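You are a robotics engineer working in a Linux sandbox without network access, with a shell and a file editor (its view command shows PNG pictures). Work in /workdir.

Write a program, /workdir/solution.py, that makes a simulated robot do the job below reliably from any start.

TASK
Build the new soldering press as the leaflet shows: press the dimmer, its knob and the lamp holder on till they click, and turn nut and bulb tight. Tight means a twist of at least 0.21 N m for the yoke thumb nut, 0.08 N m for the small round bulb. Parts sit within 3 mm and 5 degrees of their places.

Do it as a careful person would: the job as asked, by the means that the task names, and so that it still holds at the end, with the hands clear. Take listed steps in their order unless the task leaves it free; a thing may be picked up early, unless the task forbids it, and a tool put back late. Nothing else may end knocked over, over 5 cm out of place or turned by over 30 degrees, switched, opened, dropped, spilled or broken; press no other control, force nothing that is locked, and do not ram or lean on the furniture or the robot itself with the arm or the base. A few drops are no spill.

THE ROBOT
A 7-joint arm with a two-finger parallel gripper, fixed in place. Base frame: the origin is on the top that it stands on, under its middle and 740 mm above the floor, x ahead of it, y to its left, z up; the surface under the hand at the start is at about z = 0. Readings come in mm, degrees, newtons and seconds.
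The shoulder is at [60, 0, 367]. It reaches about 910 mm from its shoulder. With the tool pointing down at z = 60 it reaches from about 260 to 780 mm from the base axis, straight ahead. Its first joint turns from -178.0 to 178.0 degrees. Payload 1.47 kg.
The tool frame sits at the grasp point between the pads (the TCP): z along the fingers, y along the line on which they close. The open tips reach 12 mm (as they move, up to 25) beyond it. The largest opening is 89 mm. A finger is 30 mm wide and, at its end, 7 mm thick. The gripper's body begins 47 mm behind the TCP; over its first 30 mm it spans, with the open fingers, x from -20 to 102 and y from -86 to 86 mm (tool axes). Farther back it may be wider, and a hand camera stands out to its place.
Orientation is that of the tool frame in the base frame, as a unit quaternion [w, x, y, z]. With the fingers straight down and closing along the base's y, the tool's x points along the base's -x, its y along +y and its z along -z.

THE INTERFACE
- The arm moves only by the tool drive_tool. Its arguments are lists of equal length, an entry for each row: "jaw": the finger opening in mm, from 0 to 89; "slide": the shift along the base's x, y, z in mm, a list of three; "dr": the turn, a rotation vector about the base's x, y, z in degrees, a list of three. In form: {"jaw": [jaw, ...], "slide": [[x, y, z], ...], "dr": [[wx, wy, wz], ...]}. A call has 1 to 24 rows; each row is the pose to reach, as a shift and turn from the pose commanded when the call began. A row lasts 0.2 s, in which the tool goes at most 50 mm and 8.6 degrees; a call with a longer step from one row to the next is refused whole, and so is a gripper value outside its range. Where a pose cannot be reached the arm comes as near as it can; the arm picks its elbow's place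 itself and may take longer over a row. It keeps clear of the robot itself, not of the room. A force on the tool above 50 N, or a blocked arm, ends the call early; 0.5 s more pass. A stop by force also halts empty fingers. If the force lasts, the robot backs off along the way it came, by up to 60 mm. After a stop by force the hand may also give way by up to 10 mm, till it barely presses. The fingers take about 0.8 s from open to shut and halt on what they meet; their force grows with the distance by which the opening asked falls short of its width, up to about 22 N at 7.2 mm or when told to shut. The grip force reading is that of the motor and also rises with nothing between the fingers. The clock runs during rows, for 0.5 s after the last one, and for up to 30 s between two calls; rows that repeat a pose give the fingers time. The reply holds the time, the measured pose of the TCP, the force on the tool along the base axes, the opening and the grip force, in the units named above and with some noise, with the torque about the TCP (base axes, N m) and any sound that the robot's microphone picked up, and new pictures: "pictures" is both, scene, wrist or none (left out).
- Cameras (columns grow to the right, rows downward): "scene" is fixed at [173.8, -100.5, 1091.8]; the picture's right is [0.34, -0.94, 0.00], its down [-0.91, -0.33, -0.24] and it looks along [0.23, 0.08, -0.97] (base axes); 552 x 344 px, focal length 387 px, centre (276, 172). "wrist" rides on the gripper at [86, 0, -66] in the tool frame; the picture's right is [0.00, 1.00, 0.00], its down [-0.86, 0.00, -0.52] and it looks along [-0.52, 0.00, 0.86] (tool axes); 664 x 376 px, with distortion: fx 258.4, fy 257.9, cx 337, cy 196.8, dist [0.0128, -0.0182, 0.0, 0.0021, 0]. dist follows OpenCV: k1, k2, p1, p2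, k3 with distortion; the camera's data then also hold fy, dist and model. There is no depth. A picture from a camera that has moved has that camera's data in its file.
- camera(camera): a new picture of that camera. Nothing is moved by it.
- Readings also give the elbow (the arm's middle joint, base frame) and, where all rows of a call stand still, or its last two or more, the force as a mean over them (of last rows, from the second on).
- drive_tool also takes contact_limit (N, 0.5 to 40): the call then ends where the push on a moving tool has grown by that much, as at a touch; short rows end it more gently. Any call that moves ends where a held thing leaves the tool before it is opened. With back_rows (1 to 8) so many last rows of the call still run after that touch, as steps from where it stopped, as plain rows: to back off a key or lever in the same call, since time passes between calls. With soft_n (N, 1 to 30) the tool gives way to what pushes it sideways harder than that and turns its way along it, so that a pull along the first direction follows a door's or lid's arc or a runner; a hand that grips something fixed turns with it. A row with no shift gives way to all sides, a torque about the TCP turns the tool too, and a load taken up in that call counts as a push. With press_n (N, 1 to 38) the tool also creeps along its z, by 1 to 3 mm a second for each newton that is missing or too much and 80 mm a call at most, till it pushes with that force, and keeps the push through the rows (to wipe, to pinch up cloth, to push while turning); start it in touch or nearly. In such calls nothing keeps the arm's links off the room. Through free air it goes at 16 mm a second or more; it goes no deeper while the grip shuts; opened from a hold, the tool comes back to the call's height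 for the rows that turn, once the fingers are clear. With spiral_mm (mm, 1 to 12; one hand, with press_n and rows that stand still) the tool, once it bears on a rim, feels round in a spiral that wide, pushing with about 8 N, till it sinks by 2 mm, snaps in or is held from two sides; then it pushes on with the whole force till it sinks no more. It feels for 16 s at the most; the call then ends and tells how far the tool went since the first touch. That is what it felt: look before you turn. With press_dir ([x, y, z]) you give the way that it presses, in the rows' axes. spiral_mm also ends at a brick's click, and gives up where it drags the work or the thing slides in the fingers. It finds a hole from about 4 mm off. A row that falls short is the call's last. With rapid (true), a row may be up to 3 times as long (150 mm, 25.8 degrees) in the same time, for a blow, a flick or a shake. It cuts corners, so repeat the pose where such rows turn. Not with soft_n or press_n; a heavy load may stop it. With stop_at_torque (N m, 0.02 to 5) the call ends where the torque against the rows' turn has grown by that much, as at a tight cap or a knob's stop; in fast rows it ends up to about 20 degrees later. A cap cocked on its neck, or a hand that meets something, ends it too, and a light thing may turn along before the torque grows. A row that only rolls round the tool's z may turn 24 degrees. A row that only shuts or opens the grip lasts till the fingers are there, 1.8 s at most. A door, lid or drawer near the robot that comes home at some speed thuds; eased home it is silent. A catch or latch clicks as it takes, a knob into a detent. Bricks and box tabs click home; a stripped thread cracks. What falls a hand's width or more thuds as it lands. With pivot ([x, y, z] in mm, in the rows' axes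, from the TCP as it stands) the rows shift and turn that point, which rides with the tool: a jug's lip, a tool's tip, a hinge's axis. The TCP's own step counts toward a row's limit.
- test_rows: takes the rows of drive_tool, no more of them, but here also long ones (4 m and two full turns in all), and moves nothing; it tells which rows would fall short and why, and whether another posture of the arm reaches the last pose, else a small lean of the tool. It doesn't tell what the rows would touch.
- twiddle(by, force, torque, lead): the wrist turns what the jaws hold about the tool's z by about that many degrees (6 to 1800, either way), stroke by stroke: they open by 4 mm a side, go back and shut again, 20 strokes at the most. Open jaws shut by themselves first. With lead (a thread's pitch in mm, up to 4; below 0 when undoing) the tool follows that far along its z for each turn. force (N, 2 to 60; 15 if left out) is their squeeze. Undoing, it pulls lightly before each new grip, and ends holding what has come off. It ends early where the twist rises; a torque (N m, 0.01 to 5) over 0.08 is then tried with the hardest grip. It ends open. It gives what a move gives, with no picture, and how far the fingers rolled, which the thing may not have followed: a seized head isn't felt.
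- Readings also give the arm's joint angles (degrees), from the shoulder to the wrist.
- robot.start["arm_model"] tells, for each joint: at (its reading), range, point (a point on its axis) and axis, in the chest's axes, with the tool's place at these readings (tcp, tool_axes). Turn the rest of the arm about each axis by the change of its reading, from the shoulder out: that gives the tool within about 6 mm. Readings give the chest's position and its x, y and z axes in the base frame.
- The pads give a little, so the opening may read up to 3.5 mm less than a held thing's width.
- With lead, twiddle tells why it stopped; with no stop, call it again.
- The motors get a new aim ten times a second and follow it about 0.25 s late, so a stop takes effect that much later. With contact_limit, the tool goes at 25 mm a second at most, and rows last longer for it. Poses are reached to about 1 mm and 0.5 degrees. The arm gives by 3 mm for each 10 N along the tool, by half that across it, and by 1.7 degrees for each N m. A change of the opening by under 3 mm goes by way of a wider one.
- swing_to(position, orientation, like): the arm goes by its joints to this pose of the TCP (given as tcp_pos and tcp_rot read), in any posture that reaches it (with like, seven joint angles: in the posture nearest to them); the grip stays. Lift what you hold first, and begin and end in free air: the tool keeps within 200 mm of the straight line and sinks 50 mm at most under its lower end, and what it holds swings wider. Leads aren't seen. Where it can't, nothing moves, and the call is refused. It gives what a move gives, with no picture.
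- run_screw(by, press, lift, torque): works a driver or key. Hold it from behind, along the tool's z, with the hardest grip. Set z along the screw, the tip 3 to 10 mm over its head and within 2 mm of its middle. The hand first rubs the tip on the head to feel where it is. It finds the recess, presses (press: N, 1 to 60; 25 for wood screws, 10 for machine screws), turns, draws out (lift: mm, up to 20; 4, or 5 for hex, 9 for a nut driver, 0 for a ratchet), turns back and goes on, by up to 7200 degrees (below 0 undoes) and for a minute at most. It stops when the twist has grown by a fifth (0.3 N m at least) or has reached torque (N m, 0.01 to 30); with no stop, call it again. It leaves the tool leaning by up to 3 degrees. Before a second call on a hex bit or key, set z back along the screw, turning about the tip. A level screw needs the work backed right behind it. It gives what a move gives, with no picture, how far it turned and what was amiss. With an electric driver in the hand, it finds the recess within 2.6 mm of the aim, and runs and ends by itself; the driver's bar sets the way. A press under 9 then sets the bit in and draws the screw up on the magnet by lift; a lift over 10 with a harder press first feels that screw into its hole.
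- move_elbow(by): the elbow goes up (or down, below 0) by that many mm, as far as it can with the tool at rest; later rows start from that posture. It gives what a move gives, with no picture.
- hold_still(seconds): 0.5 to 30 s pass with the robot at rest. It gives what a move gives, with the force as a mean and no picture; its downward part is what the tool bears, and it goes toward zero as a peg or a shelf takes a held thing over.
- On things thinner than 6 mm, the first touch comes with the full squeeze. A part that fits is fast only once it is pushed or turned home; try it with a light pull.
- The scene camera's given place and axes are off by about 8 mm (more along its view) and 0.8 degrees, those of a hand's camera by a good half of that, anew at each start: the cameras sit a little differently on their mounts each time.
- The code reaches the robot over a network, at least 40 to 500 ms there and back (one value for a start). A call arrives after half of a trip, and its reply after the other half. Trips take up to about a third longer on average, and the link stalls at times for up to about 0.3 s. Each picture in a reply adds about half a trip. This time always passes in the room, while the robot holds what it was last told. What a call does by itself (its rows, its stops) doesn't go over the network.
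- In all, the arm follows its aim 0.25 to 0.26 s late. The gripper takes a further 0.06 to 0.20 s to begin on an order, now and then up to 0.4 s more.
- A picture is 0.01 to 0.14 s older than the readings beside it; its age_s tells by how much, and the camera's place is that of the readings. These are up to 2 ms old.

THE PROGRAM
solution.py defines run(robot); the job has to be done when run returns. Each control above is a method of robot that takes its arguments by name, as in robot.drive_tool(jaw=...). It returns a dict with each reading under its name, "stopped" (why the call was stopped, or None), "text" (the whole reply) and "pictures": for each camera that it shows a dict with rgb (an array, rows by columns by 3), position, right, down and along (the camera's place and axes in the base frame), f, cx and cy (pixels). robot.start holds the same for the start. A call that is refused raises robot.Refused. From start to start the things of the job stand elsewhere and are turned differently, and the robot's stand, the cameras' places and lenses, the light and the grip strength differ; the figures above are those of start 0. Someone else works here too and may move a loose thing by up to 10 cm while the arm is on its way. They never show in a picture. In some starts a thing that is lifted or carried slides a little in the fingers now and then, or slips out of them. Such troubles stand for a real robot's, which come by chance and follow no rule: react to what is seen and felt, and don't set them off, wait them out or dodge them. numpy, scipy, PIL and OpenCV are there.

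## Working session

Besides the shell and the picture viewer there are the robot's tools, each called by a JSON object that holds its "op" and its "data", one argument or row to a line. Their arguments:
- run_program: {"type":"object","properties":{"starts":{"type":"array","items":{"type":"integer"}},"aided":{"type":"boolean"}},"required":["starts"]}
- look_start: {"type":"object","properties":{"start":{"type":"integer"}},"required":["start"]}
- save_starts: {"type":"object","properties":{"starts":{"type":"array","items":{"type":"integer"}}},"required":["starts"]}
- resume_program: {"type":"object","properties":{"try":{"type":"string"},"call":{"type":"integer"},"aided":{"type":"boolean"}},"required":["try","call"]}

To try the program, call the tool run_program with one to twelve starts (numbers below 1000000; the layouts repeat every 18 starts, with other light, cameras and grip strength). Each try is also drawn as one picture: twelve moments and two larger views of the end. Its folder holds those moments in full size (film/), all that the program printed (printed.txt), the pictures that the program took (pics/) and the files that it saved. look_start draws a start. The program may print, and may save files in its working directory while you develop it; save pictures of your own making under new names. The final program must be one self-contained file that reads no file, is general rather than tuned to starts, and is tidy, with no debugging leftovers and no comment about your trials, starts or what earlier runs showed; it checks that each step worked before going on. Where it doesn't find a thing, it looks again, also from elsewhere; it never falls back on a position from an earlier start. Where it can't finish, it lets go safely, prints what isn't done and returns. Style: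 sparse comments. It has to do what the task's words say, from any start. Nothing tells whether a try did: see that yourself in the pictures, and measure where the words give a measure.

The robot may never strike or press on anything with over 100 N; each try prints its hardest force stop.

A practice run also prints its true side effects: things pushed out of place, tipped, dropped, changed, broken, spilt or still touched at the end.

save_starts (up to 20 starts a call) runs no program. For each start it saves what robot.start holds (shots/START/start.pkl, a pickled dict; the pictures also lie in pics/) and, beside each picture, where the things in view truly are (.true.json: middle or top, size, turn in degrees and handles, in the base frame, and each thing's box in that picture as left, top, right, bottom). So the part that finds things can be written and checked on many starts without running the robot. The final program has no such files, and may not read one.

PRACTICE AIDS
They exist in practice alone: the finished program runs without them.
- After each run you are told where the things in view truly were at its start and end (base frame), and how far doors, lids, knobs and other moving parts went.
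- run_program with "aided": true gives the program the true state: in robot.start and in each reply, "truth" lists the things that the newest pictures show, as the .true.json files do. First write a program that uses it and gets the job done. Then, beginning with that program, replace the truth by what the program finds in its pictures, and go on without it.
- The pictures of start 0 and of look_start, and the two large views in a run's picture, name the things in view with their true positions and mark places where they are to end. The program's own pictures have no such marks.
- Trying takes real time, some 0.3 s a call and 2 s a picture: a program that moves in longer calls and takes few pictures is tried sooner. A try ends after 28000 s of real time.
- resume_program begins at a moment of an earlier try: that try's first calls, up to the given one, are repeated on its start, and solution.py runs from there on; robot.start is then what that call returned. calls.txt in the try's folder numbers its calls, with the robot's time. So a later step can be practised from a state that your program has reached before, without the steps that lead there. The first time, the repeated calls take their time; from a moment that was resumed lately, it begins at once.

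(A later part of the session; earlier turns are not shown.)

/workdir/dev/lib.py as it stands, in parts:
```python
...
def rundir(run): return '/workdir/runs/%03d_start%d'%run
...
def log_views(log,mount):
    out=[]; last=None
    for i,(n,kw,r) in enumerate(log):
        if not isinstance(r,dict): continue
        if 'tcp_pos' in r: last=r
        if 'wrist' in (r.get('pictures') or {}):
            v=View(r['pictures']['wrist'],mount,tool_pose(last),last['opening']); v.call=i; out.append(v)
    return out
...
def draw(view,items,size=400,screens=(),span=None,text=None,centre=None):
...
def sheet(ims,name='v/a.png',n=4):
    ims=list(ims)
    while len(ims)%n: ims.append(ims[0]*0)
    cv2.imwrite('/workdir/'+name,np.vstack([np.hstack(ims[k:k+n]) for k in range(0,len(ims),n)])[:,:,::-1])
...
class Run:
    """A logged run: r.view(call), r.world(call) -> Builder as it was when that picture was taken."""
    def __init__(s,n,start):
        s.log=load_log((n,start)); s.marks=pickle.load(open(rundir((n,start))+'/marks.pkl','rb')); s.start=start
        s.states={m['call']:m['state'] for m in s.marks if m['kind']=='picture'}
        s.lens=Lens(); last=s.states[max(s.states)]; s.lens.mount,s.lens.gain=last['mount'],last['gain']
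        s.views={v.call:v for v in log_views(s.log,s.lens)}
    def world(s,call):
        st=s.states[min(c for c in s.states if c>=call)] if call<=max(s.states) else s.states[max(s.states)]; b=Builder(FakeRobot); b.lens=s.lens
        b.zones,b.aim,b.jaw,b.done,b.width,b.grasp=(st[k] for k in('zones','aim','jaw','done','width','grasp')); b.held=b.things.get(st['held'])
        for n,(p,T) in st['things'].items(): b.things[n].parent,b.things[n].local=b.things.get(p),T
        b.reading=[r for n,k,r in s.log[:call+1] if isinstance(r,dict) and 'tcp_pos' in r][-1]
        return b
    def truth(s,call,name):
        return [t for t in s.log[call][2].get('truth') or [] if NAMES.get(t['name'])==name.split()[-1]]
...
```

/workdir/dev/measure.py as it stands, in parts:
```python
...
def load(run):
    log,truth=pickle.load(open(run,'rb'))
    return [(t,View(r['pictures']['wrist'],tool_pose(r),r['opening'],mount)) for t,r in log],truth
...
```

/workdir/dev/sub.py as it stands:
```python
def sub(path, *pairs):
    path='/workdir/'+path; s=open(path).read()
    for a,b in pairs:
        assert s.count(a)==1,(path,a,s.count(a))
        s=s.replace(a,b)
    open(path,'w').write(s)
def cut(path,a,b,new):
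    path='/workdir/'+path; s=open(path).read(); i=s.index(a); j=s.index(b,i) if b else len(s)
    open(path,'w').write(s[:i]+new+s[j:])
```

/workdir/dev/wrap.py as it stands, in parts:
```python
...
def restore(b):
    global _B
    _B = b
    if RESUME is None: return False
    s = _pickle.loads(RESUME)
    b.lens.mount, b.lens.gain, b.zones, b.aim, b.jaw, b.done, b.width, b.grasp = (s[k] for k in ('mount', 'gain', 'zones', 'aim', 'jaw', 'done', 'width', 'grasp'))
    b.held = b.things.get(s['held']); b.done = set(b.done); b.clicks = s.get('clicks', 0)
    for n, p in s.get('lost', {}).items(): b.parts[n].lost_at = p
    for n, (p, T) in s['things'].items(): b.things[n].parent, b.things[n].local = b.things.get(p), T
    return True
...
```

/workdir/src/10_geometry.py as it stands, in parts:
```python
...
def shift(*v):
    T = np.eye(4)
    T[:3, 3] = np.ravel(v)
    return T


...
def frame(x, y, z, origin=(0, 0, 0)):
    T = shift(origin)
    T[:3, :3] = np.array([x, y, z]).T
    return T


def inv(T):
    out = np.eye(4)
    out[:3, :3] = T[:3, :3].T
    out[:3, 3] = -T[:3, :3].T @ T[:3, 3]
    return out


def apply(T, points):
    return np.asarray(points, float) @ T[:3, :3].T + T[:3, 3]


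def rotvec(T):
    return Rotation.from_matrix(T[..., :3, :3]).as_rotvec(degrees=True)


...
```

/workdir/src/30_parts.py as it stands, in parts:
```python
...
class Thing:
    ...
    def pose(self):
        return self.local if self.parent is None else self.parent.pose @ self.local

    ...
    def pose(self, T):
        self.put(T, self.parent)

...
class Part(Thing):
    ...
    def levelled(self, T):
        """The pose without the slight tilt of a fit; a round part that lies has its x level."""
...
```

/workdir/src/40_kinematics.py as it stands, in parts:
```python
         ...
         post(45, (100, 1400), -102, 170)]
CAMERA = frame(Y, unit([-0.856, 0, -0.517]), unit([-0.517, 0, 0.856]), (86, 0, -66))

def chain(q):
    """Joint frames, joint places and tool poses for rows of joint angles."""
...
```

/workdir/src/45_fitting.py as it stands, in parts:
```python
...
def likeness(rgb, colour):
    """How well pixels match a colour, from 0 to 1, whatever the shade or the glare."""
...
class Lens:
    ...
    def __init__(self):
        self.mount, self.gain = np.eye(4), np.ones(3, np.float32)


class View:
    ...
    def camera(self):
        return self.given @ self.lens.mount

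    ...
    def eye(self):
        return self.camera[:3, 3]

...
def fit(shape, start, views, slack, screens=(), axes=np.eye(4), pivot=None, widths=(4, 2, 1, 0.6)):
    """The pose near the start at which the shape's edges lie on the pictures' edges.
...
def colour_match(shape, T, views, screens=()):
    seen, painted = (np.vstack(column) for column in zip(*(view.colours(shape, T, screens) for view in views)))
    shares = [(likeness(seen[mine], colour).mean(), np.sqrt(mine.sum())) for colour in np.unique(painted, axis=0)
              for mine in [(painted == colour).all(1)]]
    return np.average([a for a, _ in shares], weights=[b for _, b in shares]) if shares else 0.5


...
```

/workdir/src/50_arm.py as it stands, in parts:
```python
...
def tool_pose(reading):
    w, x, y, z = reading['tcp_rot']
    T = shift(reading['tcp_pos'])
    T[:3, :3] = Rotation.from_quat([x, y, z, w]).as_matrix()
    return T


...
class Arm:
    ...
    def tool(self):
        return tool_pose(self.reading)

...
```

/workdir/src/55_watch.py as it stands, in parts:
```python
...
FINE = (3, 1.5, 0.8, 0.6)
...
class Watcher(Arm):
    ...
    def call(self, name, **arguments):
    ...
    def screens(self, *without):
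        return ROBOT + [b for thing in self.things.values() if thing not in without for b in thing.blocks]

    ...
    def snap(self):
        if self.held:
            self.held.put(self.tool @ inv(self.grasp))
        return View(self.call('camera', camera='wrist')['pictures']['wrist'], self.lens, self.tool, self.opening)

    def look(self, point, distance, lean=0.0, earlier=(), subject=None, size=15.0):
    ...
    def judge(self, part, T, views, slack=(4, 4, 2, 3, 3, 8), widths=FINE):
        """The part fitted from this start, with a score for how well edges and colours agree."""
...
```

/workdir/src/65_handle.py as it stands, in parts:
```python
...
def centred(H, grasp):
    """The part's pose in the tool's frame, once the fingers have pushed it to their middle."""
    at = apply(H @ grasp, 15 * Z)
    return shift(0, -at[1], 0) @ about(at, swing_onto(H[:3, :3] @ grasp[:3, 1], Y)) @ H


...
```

View /workdir/v/a.png

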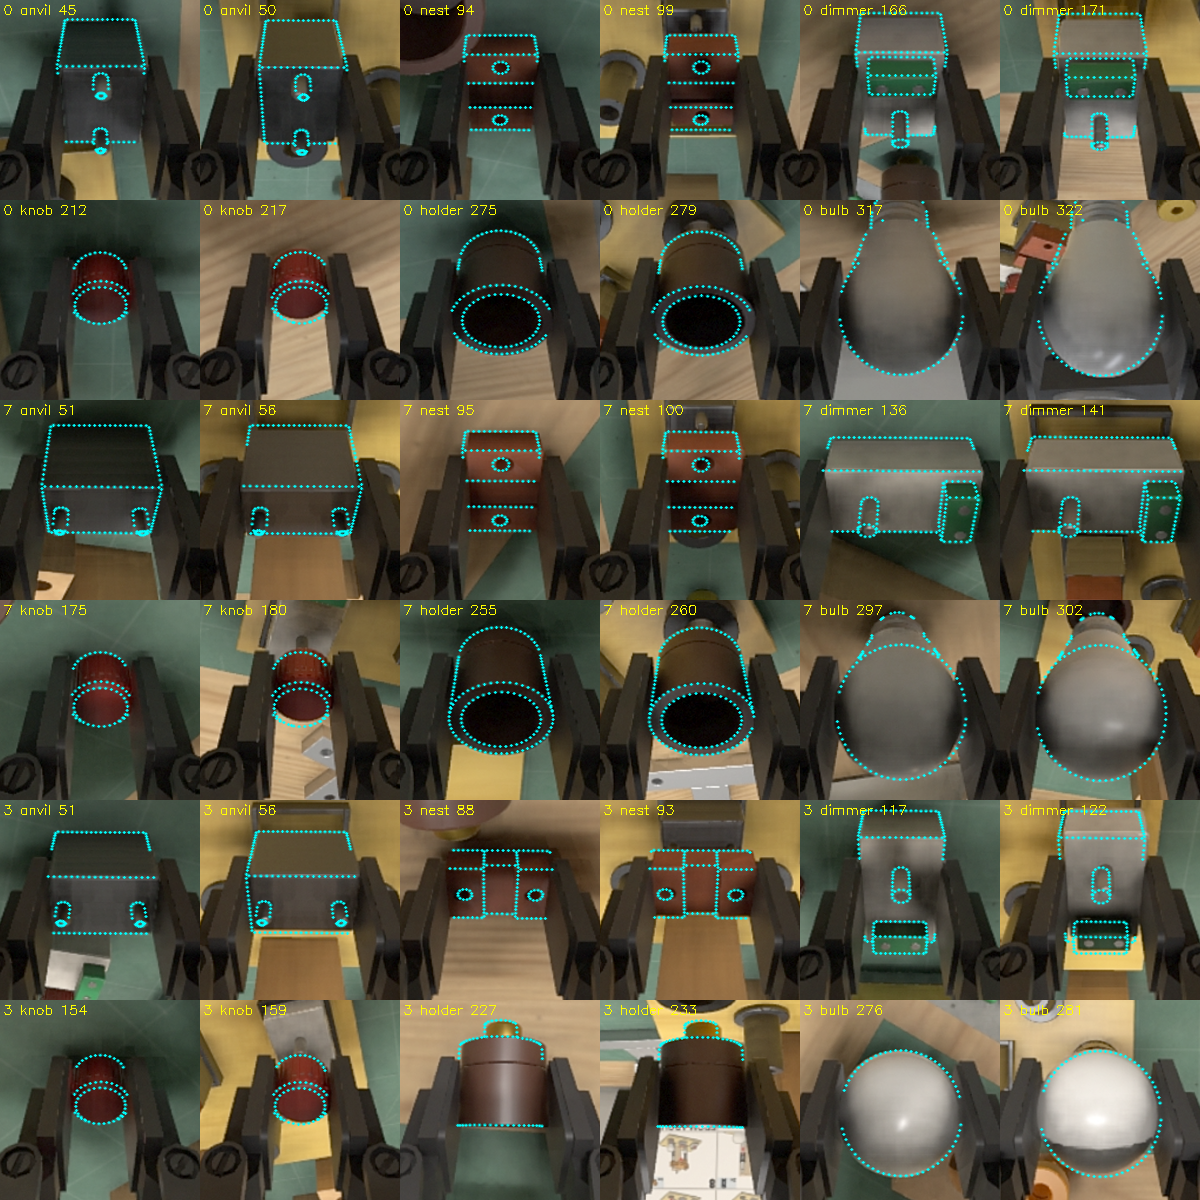

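```bash
cd /workdir && cat > /tmp/a.py <<'EOF'
exec(open('/workdir/dev/lib.py').read())
r=Run(19,7)
C0=inv(r.views[0].tool)@r.views[0].given
print(C0)
for c,v in list(r.views.items())[:60]:
    C=inv(v.tool)@v.given; p=r.log[c][2]['pictures']['wrist']
    print(c,(C[:3,3]-C0[:3,3]).round(1),rotvec(C@inv(C0)).round(2),p.get('age_s'),r.log[c-1][0],np.round(r.log[c-1][1].get('slide',[0])[-1]),len(r.log[c-1][1].get('jaw',[])))
print({k:v for k,v in p.items() if k!='rgb'}); print(r.log[c][2]['text'], r.log[c][2].keys())
EOF
python /tmp/a.py
```

```text
[[  0.    -0.86  -0.52  85.9 ]
 [  1.     0.     0.    -1.  ]
 [  0.    -0.52   0.86 -66.4 ]
 [  0.     0.     0.     1.  ]]
0 [0. 0. 0.] [-0. -0.  0.] 0.105 drive_tool [0. 0. 0.] 1
4 [-0.2  1.3 -0.8] [-0.04  0.01  0.04] 0.109 drive_tool [-1. -1. -0.] 1
7 [-0.6  1.3  0.3] [-0.04  0.02 -0.08] 0.128 drive_tool [-0. -0. -0.] 1
9 [ 0.4  2.  -0.3] [ 0.07  0.06 -0.01] 0.11 drive_tool [ 184. -192.   -0.] 11
12 [1.3 1.9 0.3] [ 0.   -0.04 -0.01] 0.117 drive_tool [0. 0. 0.] 1
15 [1.8 1.6 0.4] [ 0.02 -0.06 -0.03] 0.107 drive_tool [ 1. -0.  0.] 1
18 [ 1.2  1.9 -0.3] [0.04 0.13 0.1 ] 0.116 drive_tool [ 0.  0. -0.] 1
21 [ 0.5  2.3 -0.5] [-0.03  0.1   0.04] 0.132 drive_tool [ 0. -0. -0.] 1
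24 [ 0.8  2.5 -0.1] [ 0.05  0.07 -0.03] 0.105 drive_tool [0. 0. 0.] 1
29 [ 1.3  1.7 -0.6] [ 0.01  0.07 -0.03] 0.114 drive_tool [ 133.  182. -160.] 12
33 [0.1 2.2 0.5] [ 0.07 -0.03 -0.07] 0.121 drive_tool [  0.  -0. -35.] 1
37 [ 0.8  1.9 -0.4] [-0.05  0.15  0.06] 0.103 drive_tool [ 62.  23. -80.] 3
42 [0.7 2.3 0.5] [ 0.02 -0.09  0.08] 0.113 drive_tool [ -0.   0. -24.] 1
46 [ 1.3  0.1 -0.3] [0.09 0.   0.03] 0.115 drive_tool [0. 1. 0.] 1
51 [0.9 0.1 0. ] [ 0.06 -0.01  0.02] 0.1 drive_tool [0. 0. 0.] 1
56 [-0.7  0.1  0. ] [-0.01  0.06 -0.01] 0.13 drive_tool [   1.   -0. -229.] 7
76 [-0.9  0.8 -0.3] [-0.02  0.03  0.03] 0.125 drive_tool [-6.  5. 44.] 5
79 [-0.3  2.2 -0. ] [0.01 0.12 0.01] 0.106 drive_tool [-0. -0. -1.] 1
82 [ 0.8  2.4 -0.3] [ 0.03 -0.01 -0.05] 0.113 drive_tool [ 0.  1. -0.] 1
85 [ 0.7  1.4 -1. ] [ 0.02  0.04 -0.06] 0.124 drive_tool [-0.  0.  0.] 1
89 [-0.1  1.7 -0.2] [-0.01 -0.04  0.02] 0.112 drive_tool [ 0. -0.  0.] 1
95 [ 0.1  2.1 -0.4] [-0.08  0.03  0.04] 0.107 drive_tool [0. 0. 0.] 1
100 [ 0.4  2.4 -0.4] [ 0.04  0.09 -0.04] 0.115 drive_tool [ 0. -0.  0.] 1
116 [ 0.4  1.9 -0.3] [-0.09  0.   -0.03] 0.102 drive_tool [-0. -0. 45.] 5
121 [ 1.6  1.8 -0.9] [-0.06 -0.01  0.01] 0.104 drive_tool [   0.   -0. -200.] 9
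124 [1.5 1.5 0.1] [ 0.1   0.02 -0.07] 0.128 drive_tool [ 1. -0.  0.] 1
128 [1.7 1.9 0.8] [-0.01 -0.   -0.04] 0.113 drive_tool [0. 1. 0.] 1
132 [-0.1  1.6  0. ] [-0.    0.05 -0.03] 0.105 drive_tool [-0. -0. -0.] 1
136 [ 0.1  2.  -0.2] [ 0.02 -0.04  0.04] 0.116 drive_tool [0. 0. 0.] 1
141 [-0.   2.3  0.1] [ 0.04 -0.03  0.  ] 0.127 drive_tool [  -0.   -0. -230.] 7
153 [ 0.5  2.3 -0.2] [ 0.05 -0.05  0.03] 0.12 drive_tool [ 0.  0. 45.] 5
158 [0.4 1.8 0.5] [0.06 0.04 0.02] 0.113 drive_tool [ -48.  -37. -120.] 4
162 [1.7 1.  0.3] [0.09 0.   0.01] 0.118 drive_tool [  31.  -28. -120.] 4
166 [ 1.4  0.7 -0.1] [0.03 0.01 0.06] 0.104 drive_tool [ -0.  -0. -40.] 2
171 [-0.3  1.8 -0.4] [-0.04  0.04 -0.06] 0.127 drive_tool [ -0.  -0. -33.] 1
175 [-0.3  1.6 -0.5] [ 0.01 -0.01 -0.1 ] 0.131 drive_tool [0. 0. 0.] 1
180 [1.4 2.  0.5] [-0.07 -0.03  0.03] 0.116 drive_tool [  -0.   -1. -205.] 6
184 [-0.8  1.1  0. ] [ 0.06 -0.03  0.07] 0.114 drive_tool [  0.   1. -39.] 2
186 [-0.2  0.8 -0.2] [ 0.05 -0.02 -0.15] 0.122 drive_tool [-1.  1.  1.] 3
201 [-0.1  1.  -0. ] [ 0.06 -0.02 -0.03] 0.132 drive_tool [-0.  0. 45.] 5
204 [-0.1  2.  -0.6] [0.04 0.03 0.  ] 0.132 drive_tool [-1. -0. -1.] 1
209 [ 1.7  1.4 -0.8] [ 0.    0.04 -0.01] 0.119 drive_tool [ -0.  -0. -80.] 3
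222 [ 0.4  0.7 -0.1] [-0.12 -0.1  -0.21] 0.11 drive_tool [ 0. -0. -0.] 1
240 [1.1 1.8 0. ] [-0.02 -0.05 -0.03] 0.127 drive_tool [   1.    0. -190.] 8
244 [ 1.5  1.7 -0.1] [ 0.03 -0.1  -0.04] 0.129 drive_tool [ -1.  -0. -40.] 2
250 [ 1.8  1.3 -0.1] [ 0.08  0.02 -0.01] 0.1 drive_tool [  0.   0. -59.] 3
255 [ 1.6  1.4 -0.4] [ 0.08  0.04 -0.01] 0.108 drive_tool [0. 0. 0.] 1
260 [ 1.5  1.  -0.3] [-0.04  0.   -0.07] 0.109 drive_tool [   0.   -1. -133.] 4
272 [ 1.5  0.5 -0.1] [ 0.01 -0.03 -0.02] 0.107 drive_tool [-0. -0. 45.] 5
276 [0.7 2.6 0.8] [ 0.04  0.02 -0.  ] 0.1 drive_tool [  0.  -0. -40.] 2
280 [1.3 1.3 0.4] [ 0.07 -0.15 -0.03] 0.129 drive_tool [  0.   0. -92.] 3
285 [1.6 1.1 0.4] [-0.01 -0.02  0.09] 0.116 drive_tool [  0.  -0. -39.] 2
291 [ 0.6 -0.4 -0.2] [ 0.01 -0.04  0.02] 0.106 drive_tool [  -0.   -1. -291.] 9
297 [ 0.8 -0.2 -0.4] [ 0.02 -0.03 -0.01] 0.122 drive_tool [0. 0. 0.] 1
302 [-0.   0.2 -0.2] [-0.06 -0.08  0.03] 0.128 drive_tool [  0.  -0. -63.] 2
313 [-0.4  0.4 -0.4] [-0.02 -0.02  0.02] 0.117 drive_tool [ 0. -0. 45.] 5
317 [ 0.7  1.1 -0.7] [-0.07  0.02 -0.05] 0.112 drive_tool [  0.   0. -40.] 2
335 [ 0.5  2.3 -0.2] [-0.05  0.06  0.02] 0.103 drive_tool [0. 0. 0.] 1
341 [-1.   1.2  0.4] [-0.03  0.05  0.04] 0.104 drive_tool [ -0.  -0. -80.] 3
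370 [0.5 2.1 0.2] [-0.05 -0.   -0.07] 0.117 drive_tool [0. 0. 0.] 1
{'position': array([495.8, 224.3, 177.8]), 'right': array([ 0.64, -0.77, -0.  ]), 'down': array([-0.66, -0.55,  0.52]), 'along': array([-0.4 , -0.33, -0.86]), 'f': 258.4, 'cx': 337.0, 'cy': 196.8, 'fy': 257.9, 'dist': array([ 0.01, -0.02,  0.  ,  0.  ,  0.  ]), 'model': 'radial', 'age_s': 0.117}
taken dict_keys(['stopped', 'text', 'taken', 'truth', 'pictures'])
```

```bash
cd /workdir && cat > /tmp/a.py <<'EOF'
exec(open('/workdir/dev/lib.py').read())
for run in [(19,7),(19,0),(19,12),(19,10),(19,14),(10,12),(11,6),(11,17),(8,1),(8,2),(8,4),(8,5)]:
    log=pickle.load(open(rundir(run)+'/log.pkl','rb')); P=[]; last=None; ch=[]
    for n,kw,r in log:
        if not isinstance(r,dict): continue
        if 'tcp_pos' in r: last=r; ch.append(r.get('chest position',[np.nan]*3))
        p=(r.get('pictures') or {}).get('wrist')
        if p is not None: P.append((tool_pose(last),frame(p['right'],p['down'],p['along'],p['position']),last['joint angles']))
    A=np.vstack([np.hstack([T[:3,:3],np.eye(3)]) for T,C,q in P]); y=np.concatenate([C[:3,3]-T[:3,3] for T,C,q in P])
    x=np.linalg.lstsq(A,y,rcond=None)[0]; res=(A@x-y).reshape(-1,3)
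    fk=np.array([chain(q)[2][0][:3,3]-T[:3,3] for T,C,q in P])
    print(run,len(P),'c',x[:3],'b',x[3:],'res',res.std(0),np.abs(res).max().round(2),'fk-reading',fk.mean(0),fk.std(0),'chest',np.nanmean(ch,0))
EOF
python /tmp/a.py
```

```text
(19, 7) 79 c [ 86.47   0.01 -66.18] b [ 0.56 -0.95  0.43] res [0.25 0.24 0.29] 1.06 fk-reading [ 0.06 -0.05  0.01] [0.32 0.35 0.31] chest [  0.1  -0.  367. ]
(19, 0) 78 c [ 86.46  -0.06 -66.17] b [-0.53 -0.81  0.3 ] res [0.19 0.21 0.23] 1.0 fk-reading [-0.02 -0.06 -0.01] [0.34 0.34 0.27] chest [ -0.    0.1 367.1]
(19, 12) 81 c [ 86.44   0.02 -66.11] b [0.75 0.47 0.41] res [0.26 0.21 0.23] 0.75 fk-reading [-0.04 -0.03 -0.06] [0.32 0.39 0.28] chest [ -0.1   0.  366.9]
(19, 10) 84 c [ 86.41  -0.04 -66.19] b [ 0.31 -1.22  0.45] res [0.21 0.24 0.24] 0.73 fk-reading [ 0.01  0.02 -0.03] [0.32 0.33 0.26] chest [ -0.1   0.  367.1]
(19, 14) 42 c [ 86.52   0.05 -66.28] b [-1.02 -0.7   0.4 ] res [0.18 0.24 0.32] 1.0 fk-reading [0.07 0.02 0.06] [0.31 0.35 0.31] chest [ -0.2   0.  367. ]
(10, 12) 132 c [ 86.45  -0.02 -66.2 ] b [0.68 0.47 0.25] res [0.29 0.22 0.36] 1.96 fk-reading [ 0.01 -0.02  0.  ] [0.31 0.36 0.3 ] chest [ -0.1  -0.  366.9]
(11, 6) 55 c [ 86.42   0.   -66.11] b [0.08 0.96 0.39] res [0.18 0.17 0.23] 0.86 fk-reading [ 0.05  0.09 -0.07] [0.28 0.24 0.31] chest [  0.1  -0.1 367. ]
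(11, 17) 40 c [ 86.46  -0.04 -66.23] b [-0.38 -1.31  0.41] res [0.22 0.24 0.24] 0.75 fk-reading [ 0.02 -0.08  0.08] [0.26 0.4  0.3 ] chest [ -0.   -0.1 366.9]
(8, 1) 11 c [ 86.48  -0.02 -66.29] b [0.45 0.96 0.31] res [0.12 0.16 0.18] 0.32 fk-reading [ 0.03  0.09 -0.02] [0.3  0.35 0.38] chest [  0.   -0.1 367. ]
(8, 2) 10 c [ 86.56  -0.02 -66.36] b [ 0.34 -0.87  0.2 ] res [0.14 0.13 0.12] 0.31 fk-reading [-0.05  0.08 -0.  ] [0.3  0.34 0.37] chest [  0.2   0.1 367.1]
(8, 4) 11 c [ 86.19  -0.03 -65.61] b [ 0.99 -0.35  1.  ] res [0.16 0.14 0.17] 0.43 fk-reading [-0.06 -0.14  0.02] [0.2  0.14 0.27] chest [  0.    0.  367.1]
(8, 5) 11 c [ 86.44   0.1  -66.07] b [ 0.19 -0.98  0.39] res [0.12 0.12 0.11] 0.22 fk-reading [ 0.01 -0.02 -0.07] [0.21 0.43 0.37] chest [  0.   0. 367.]
```

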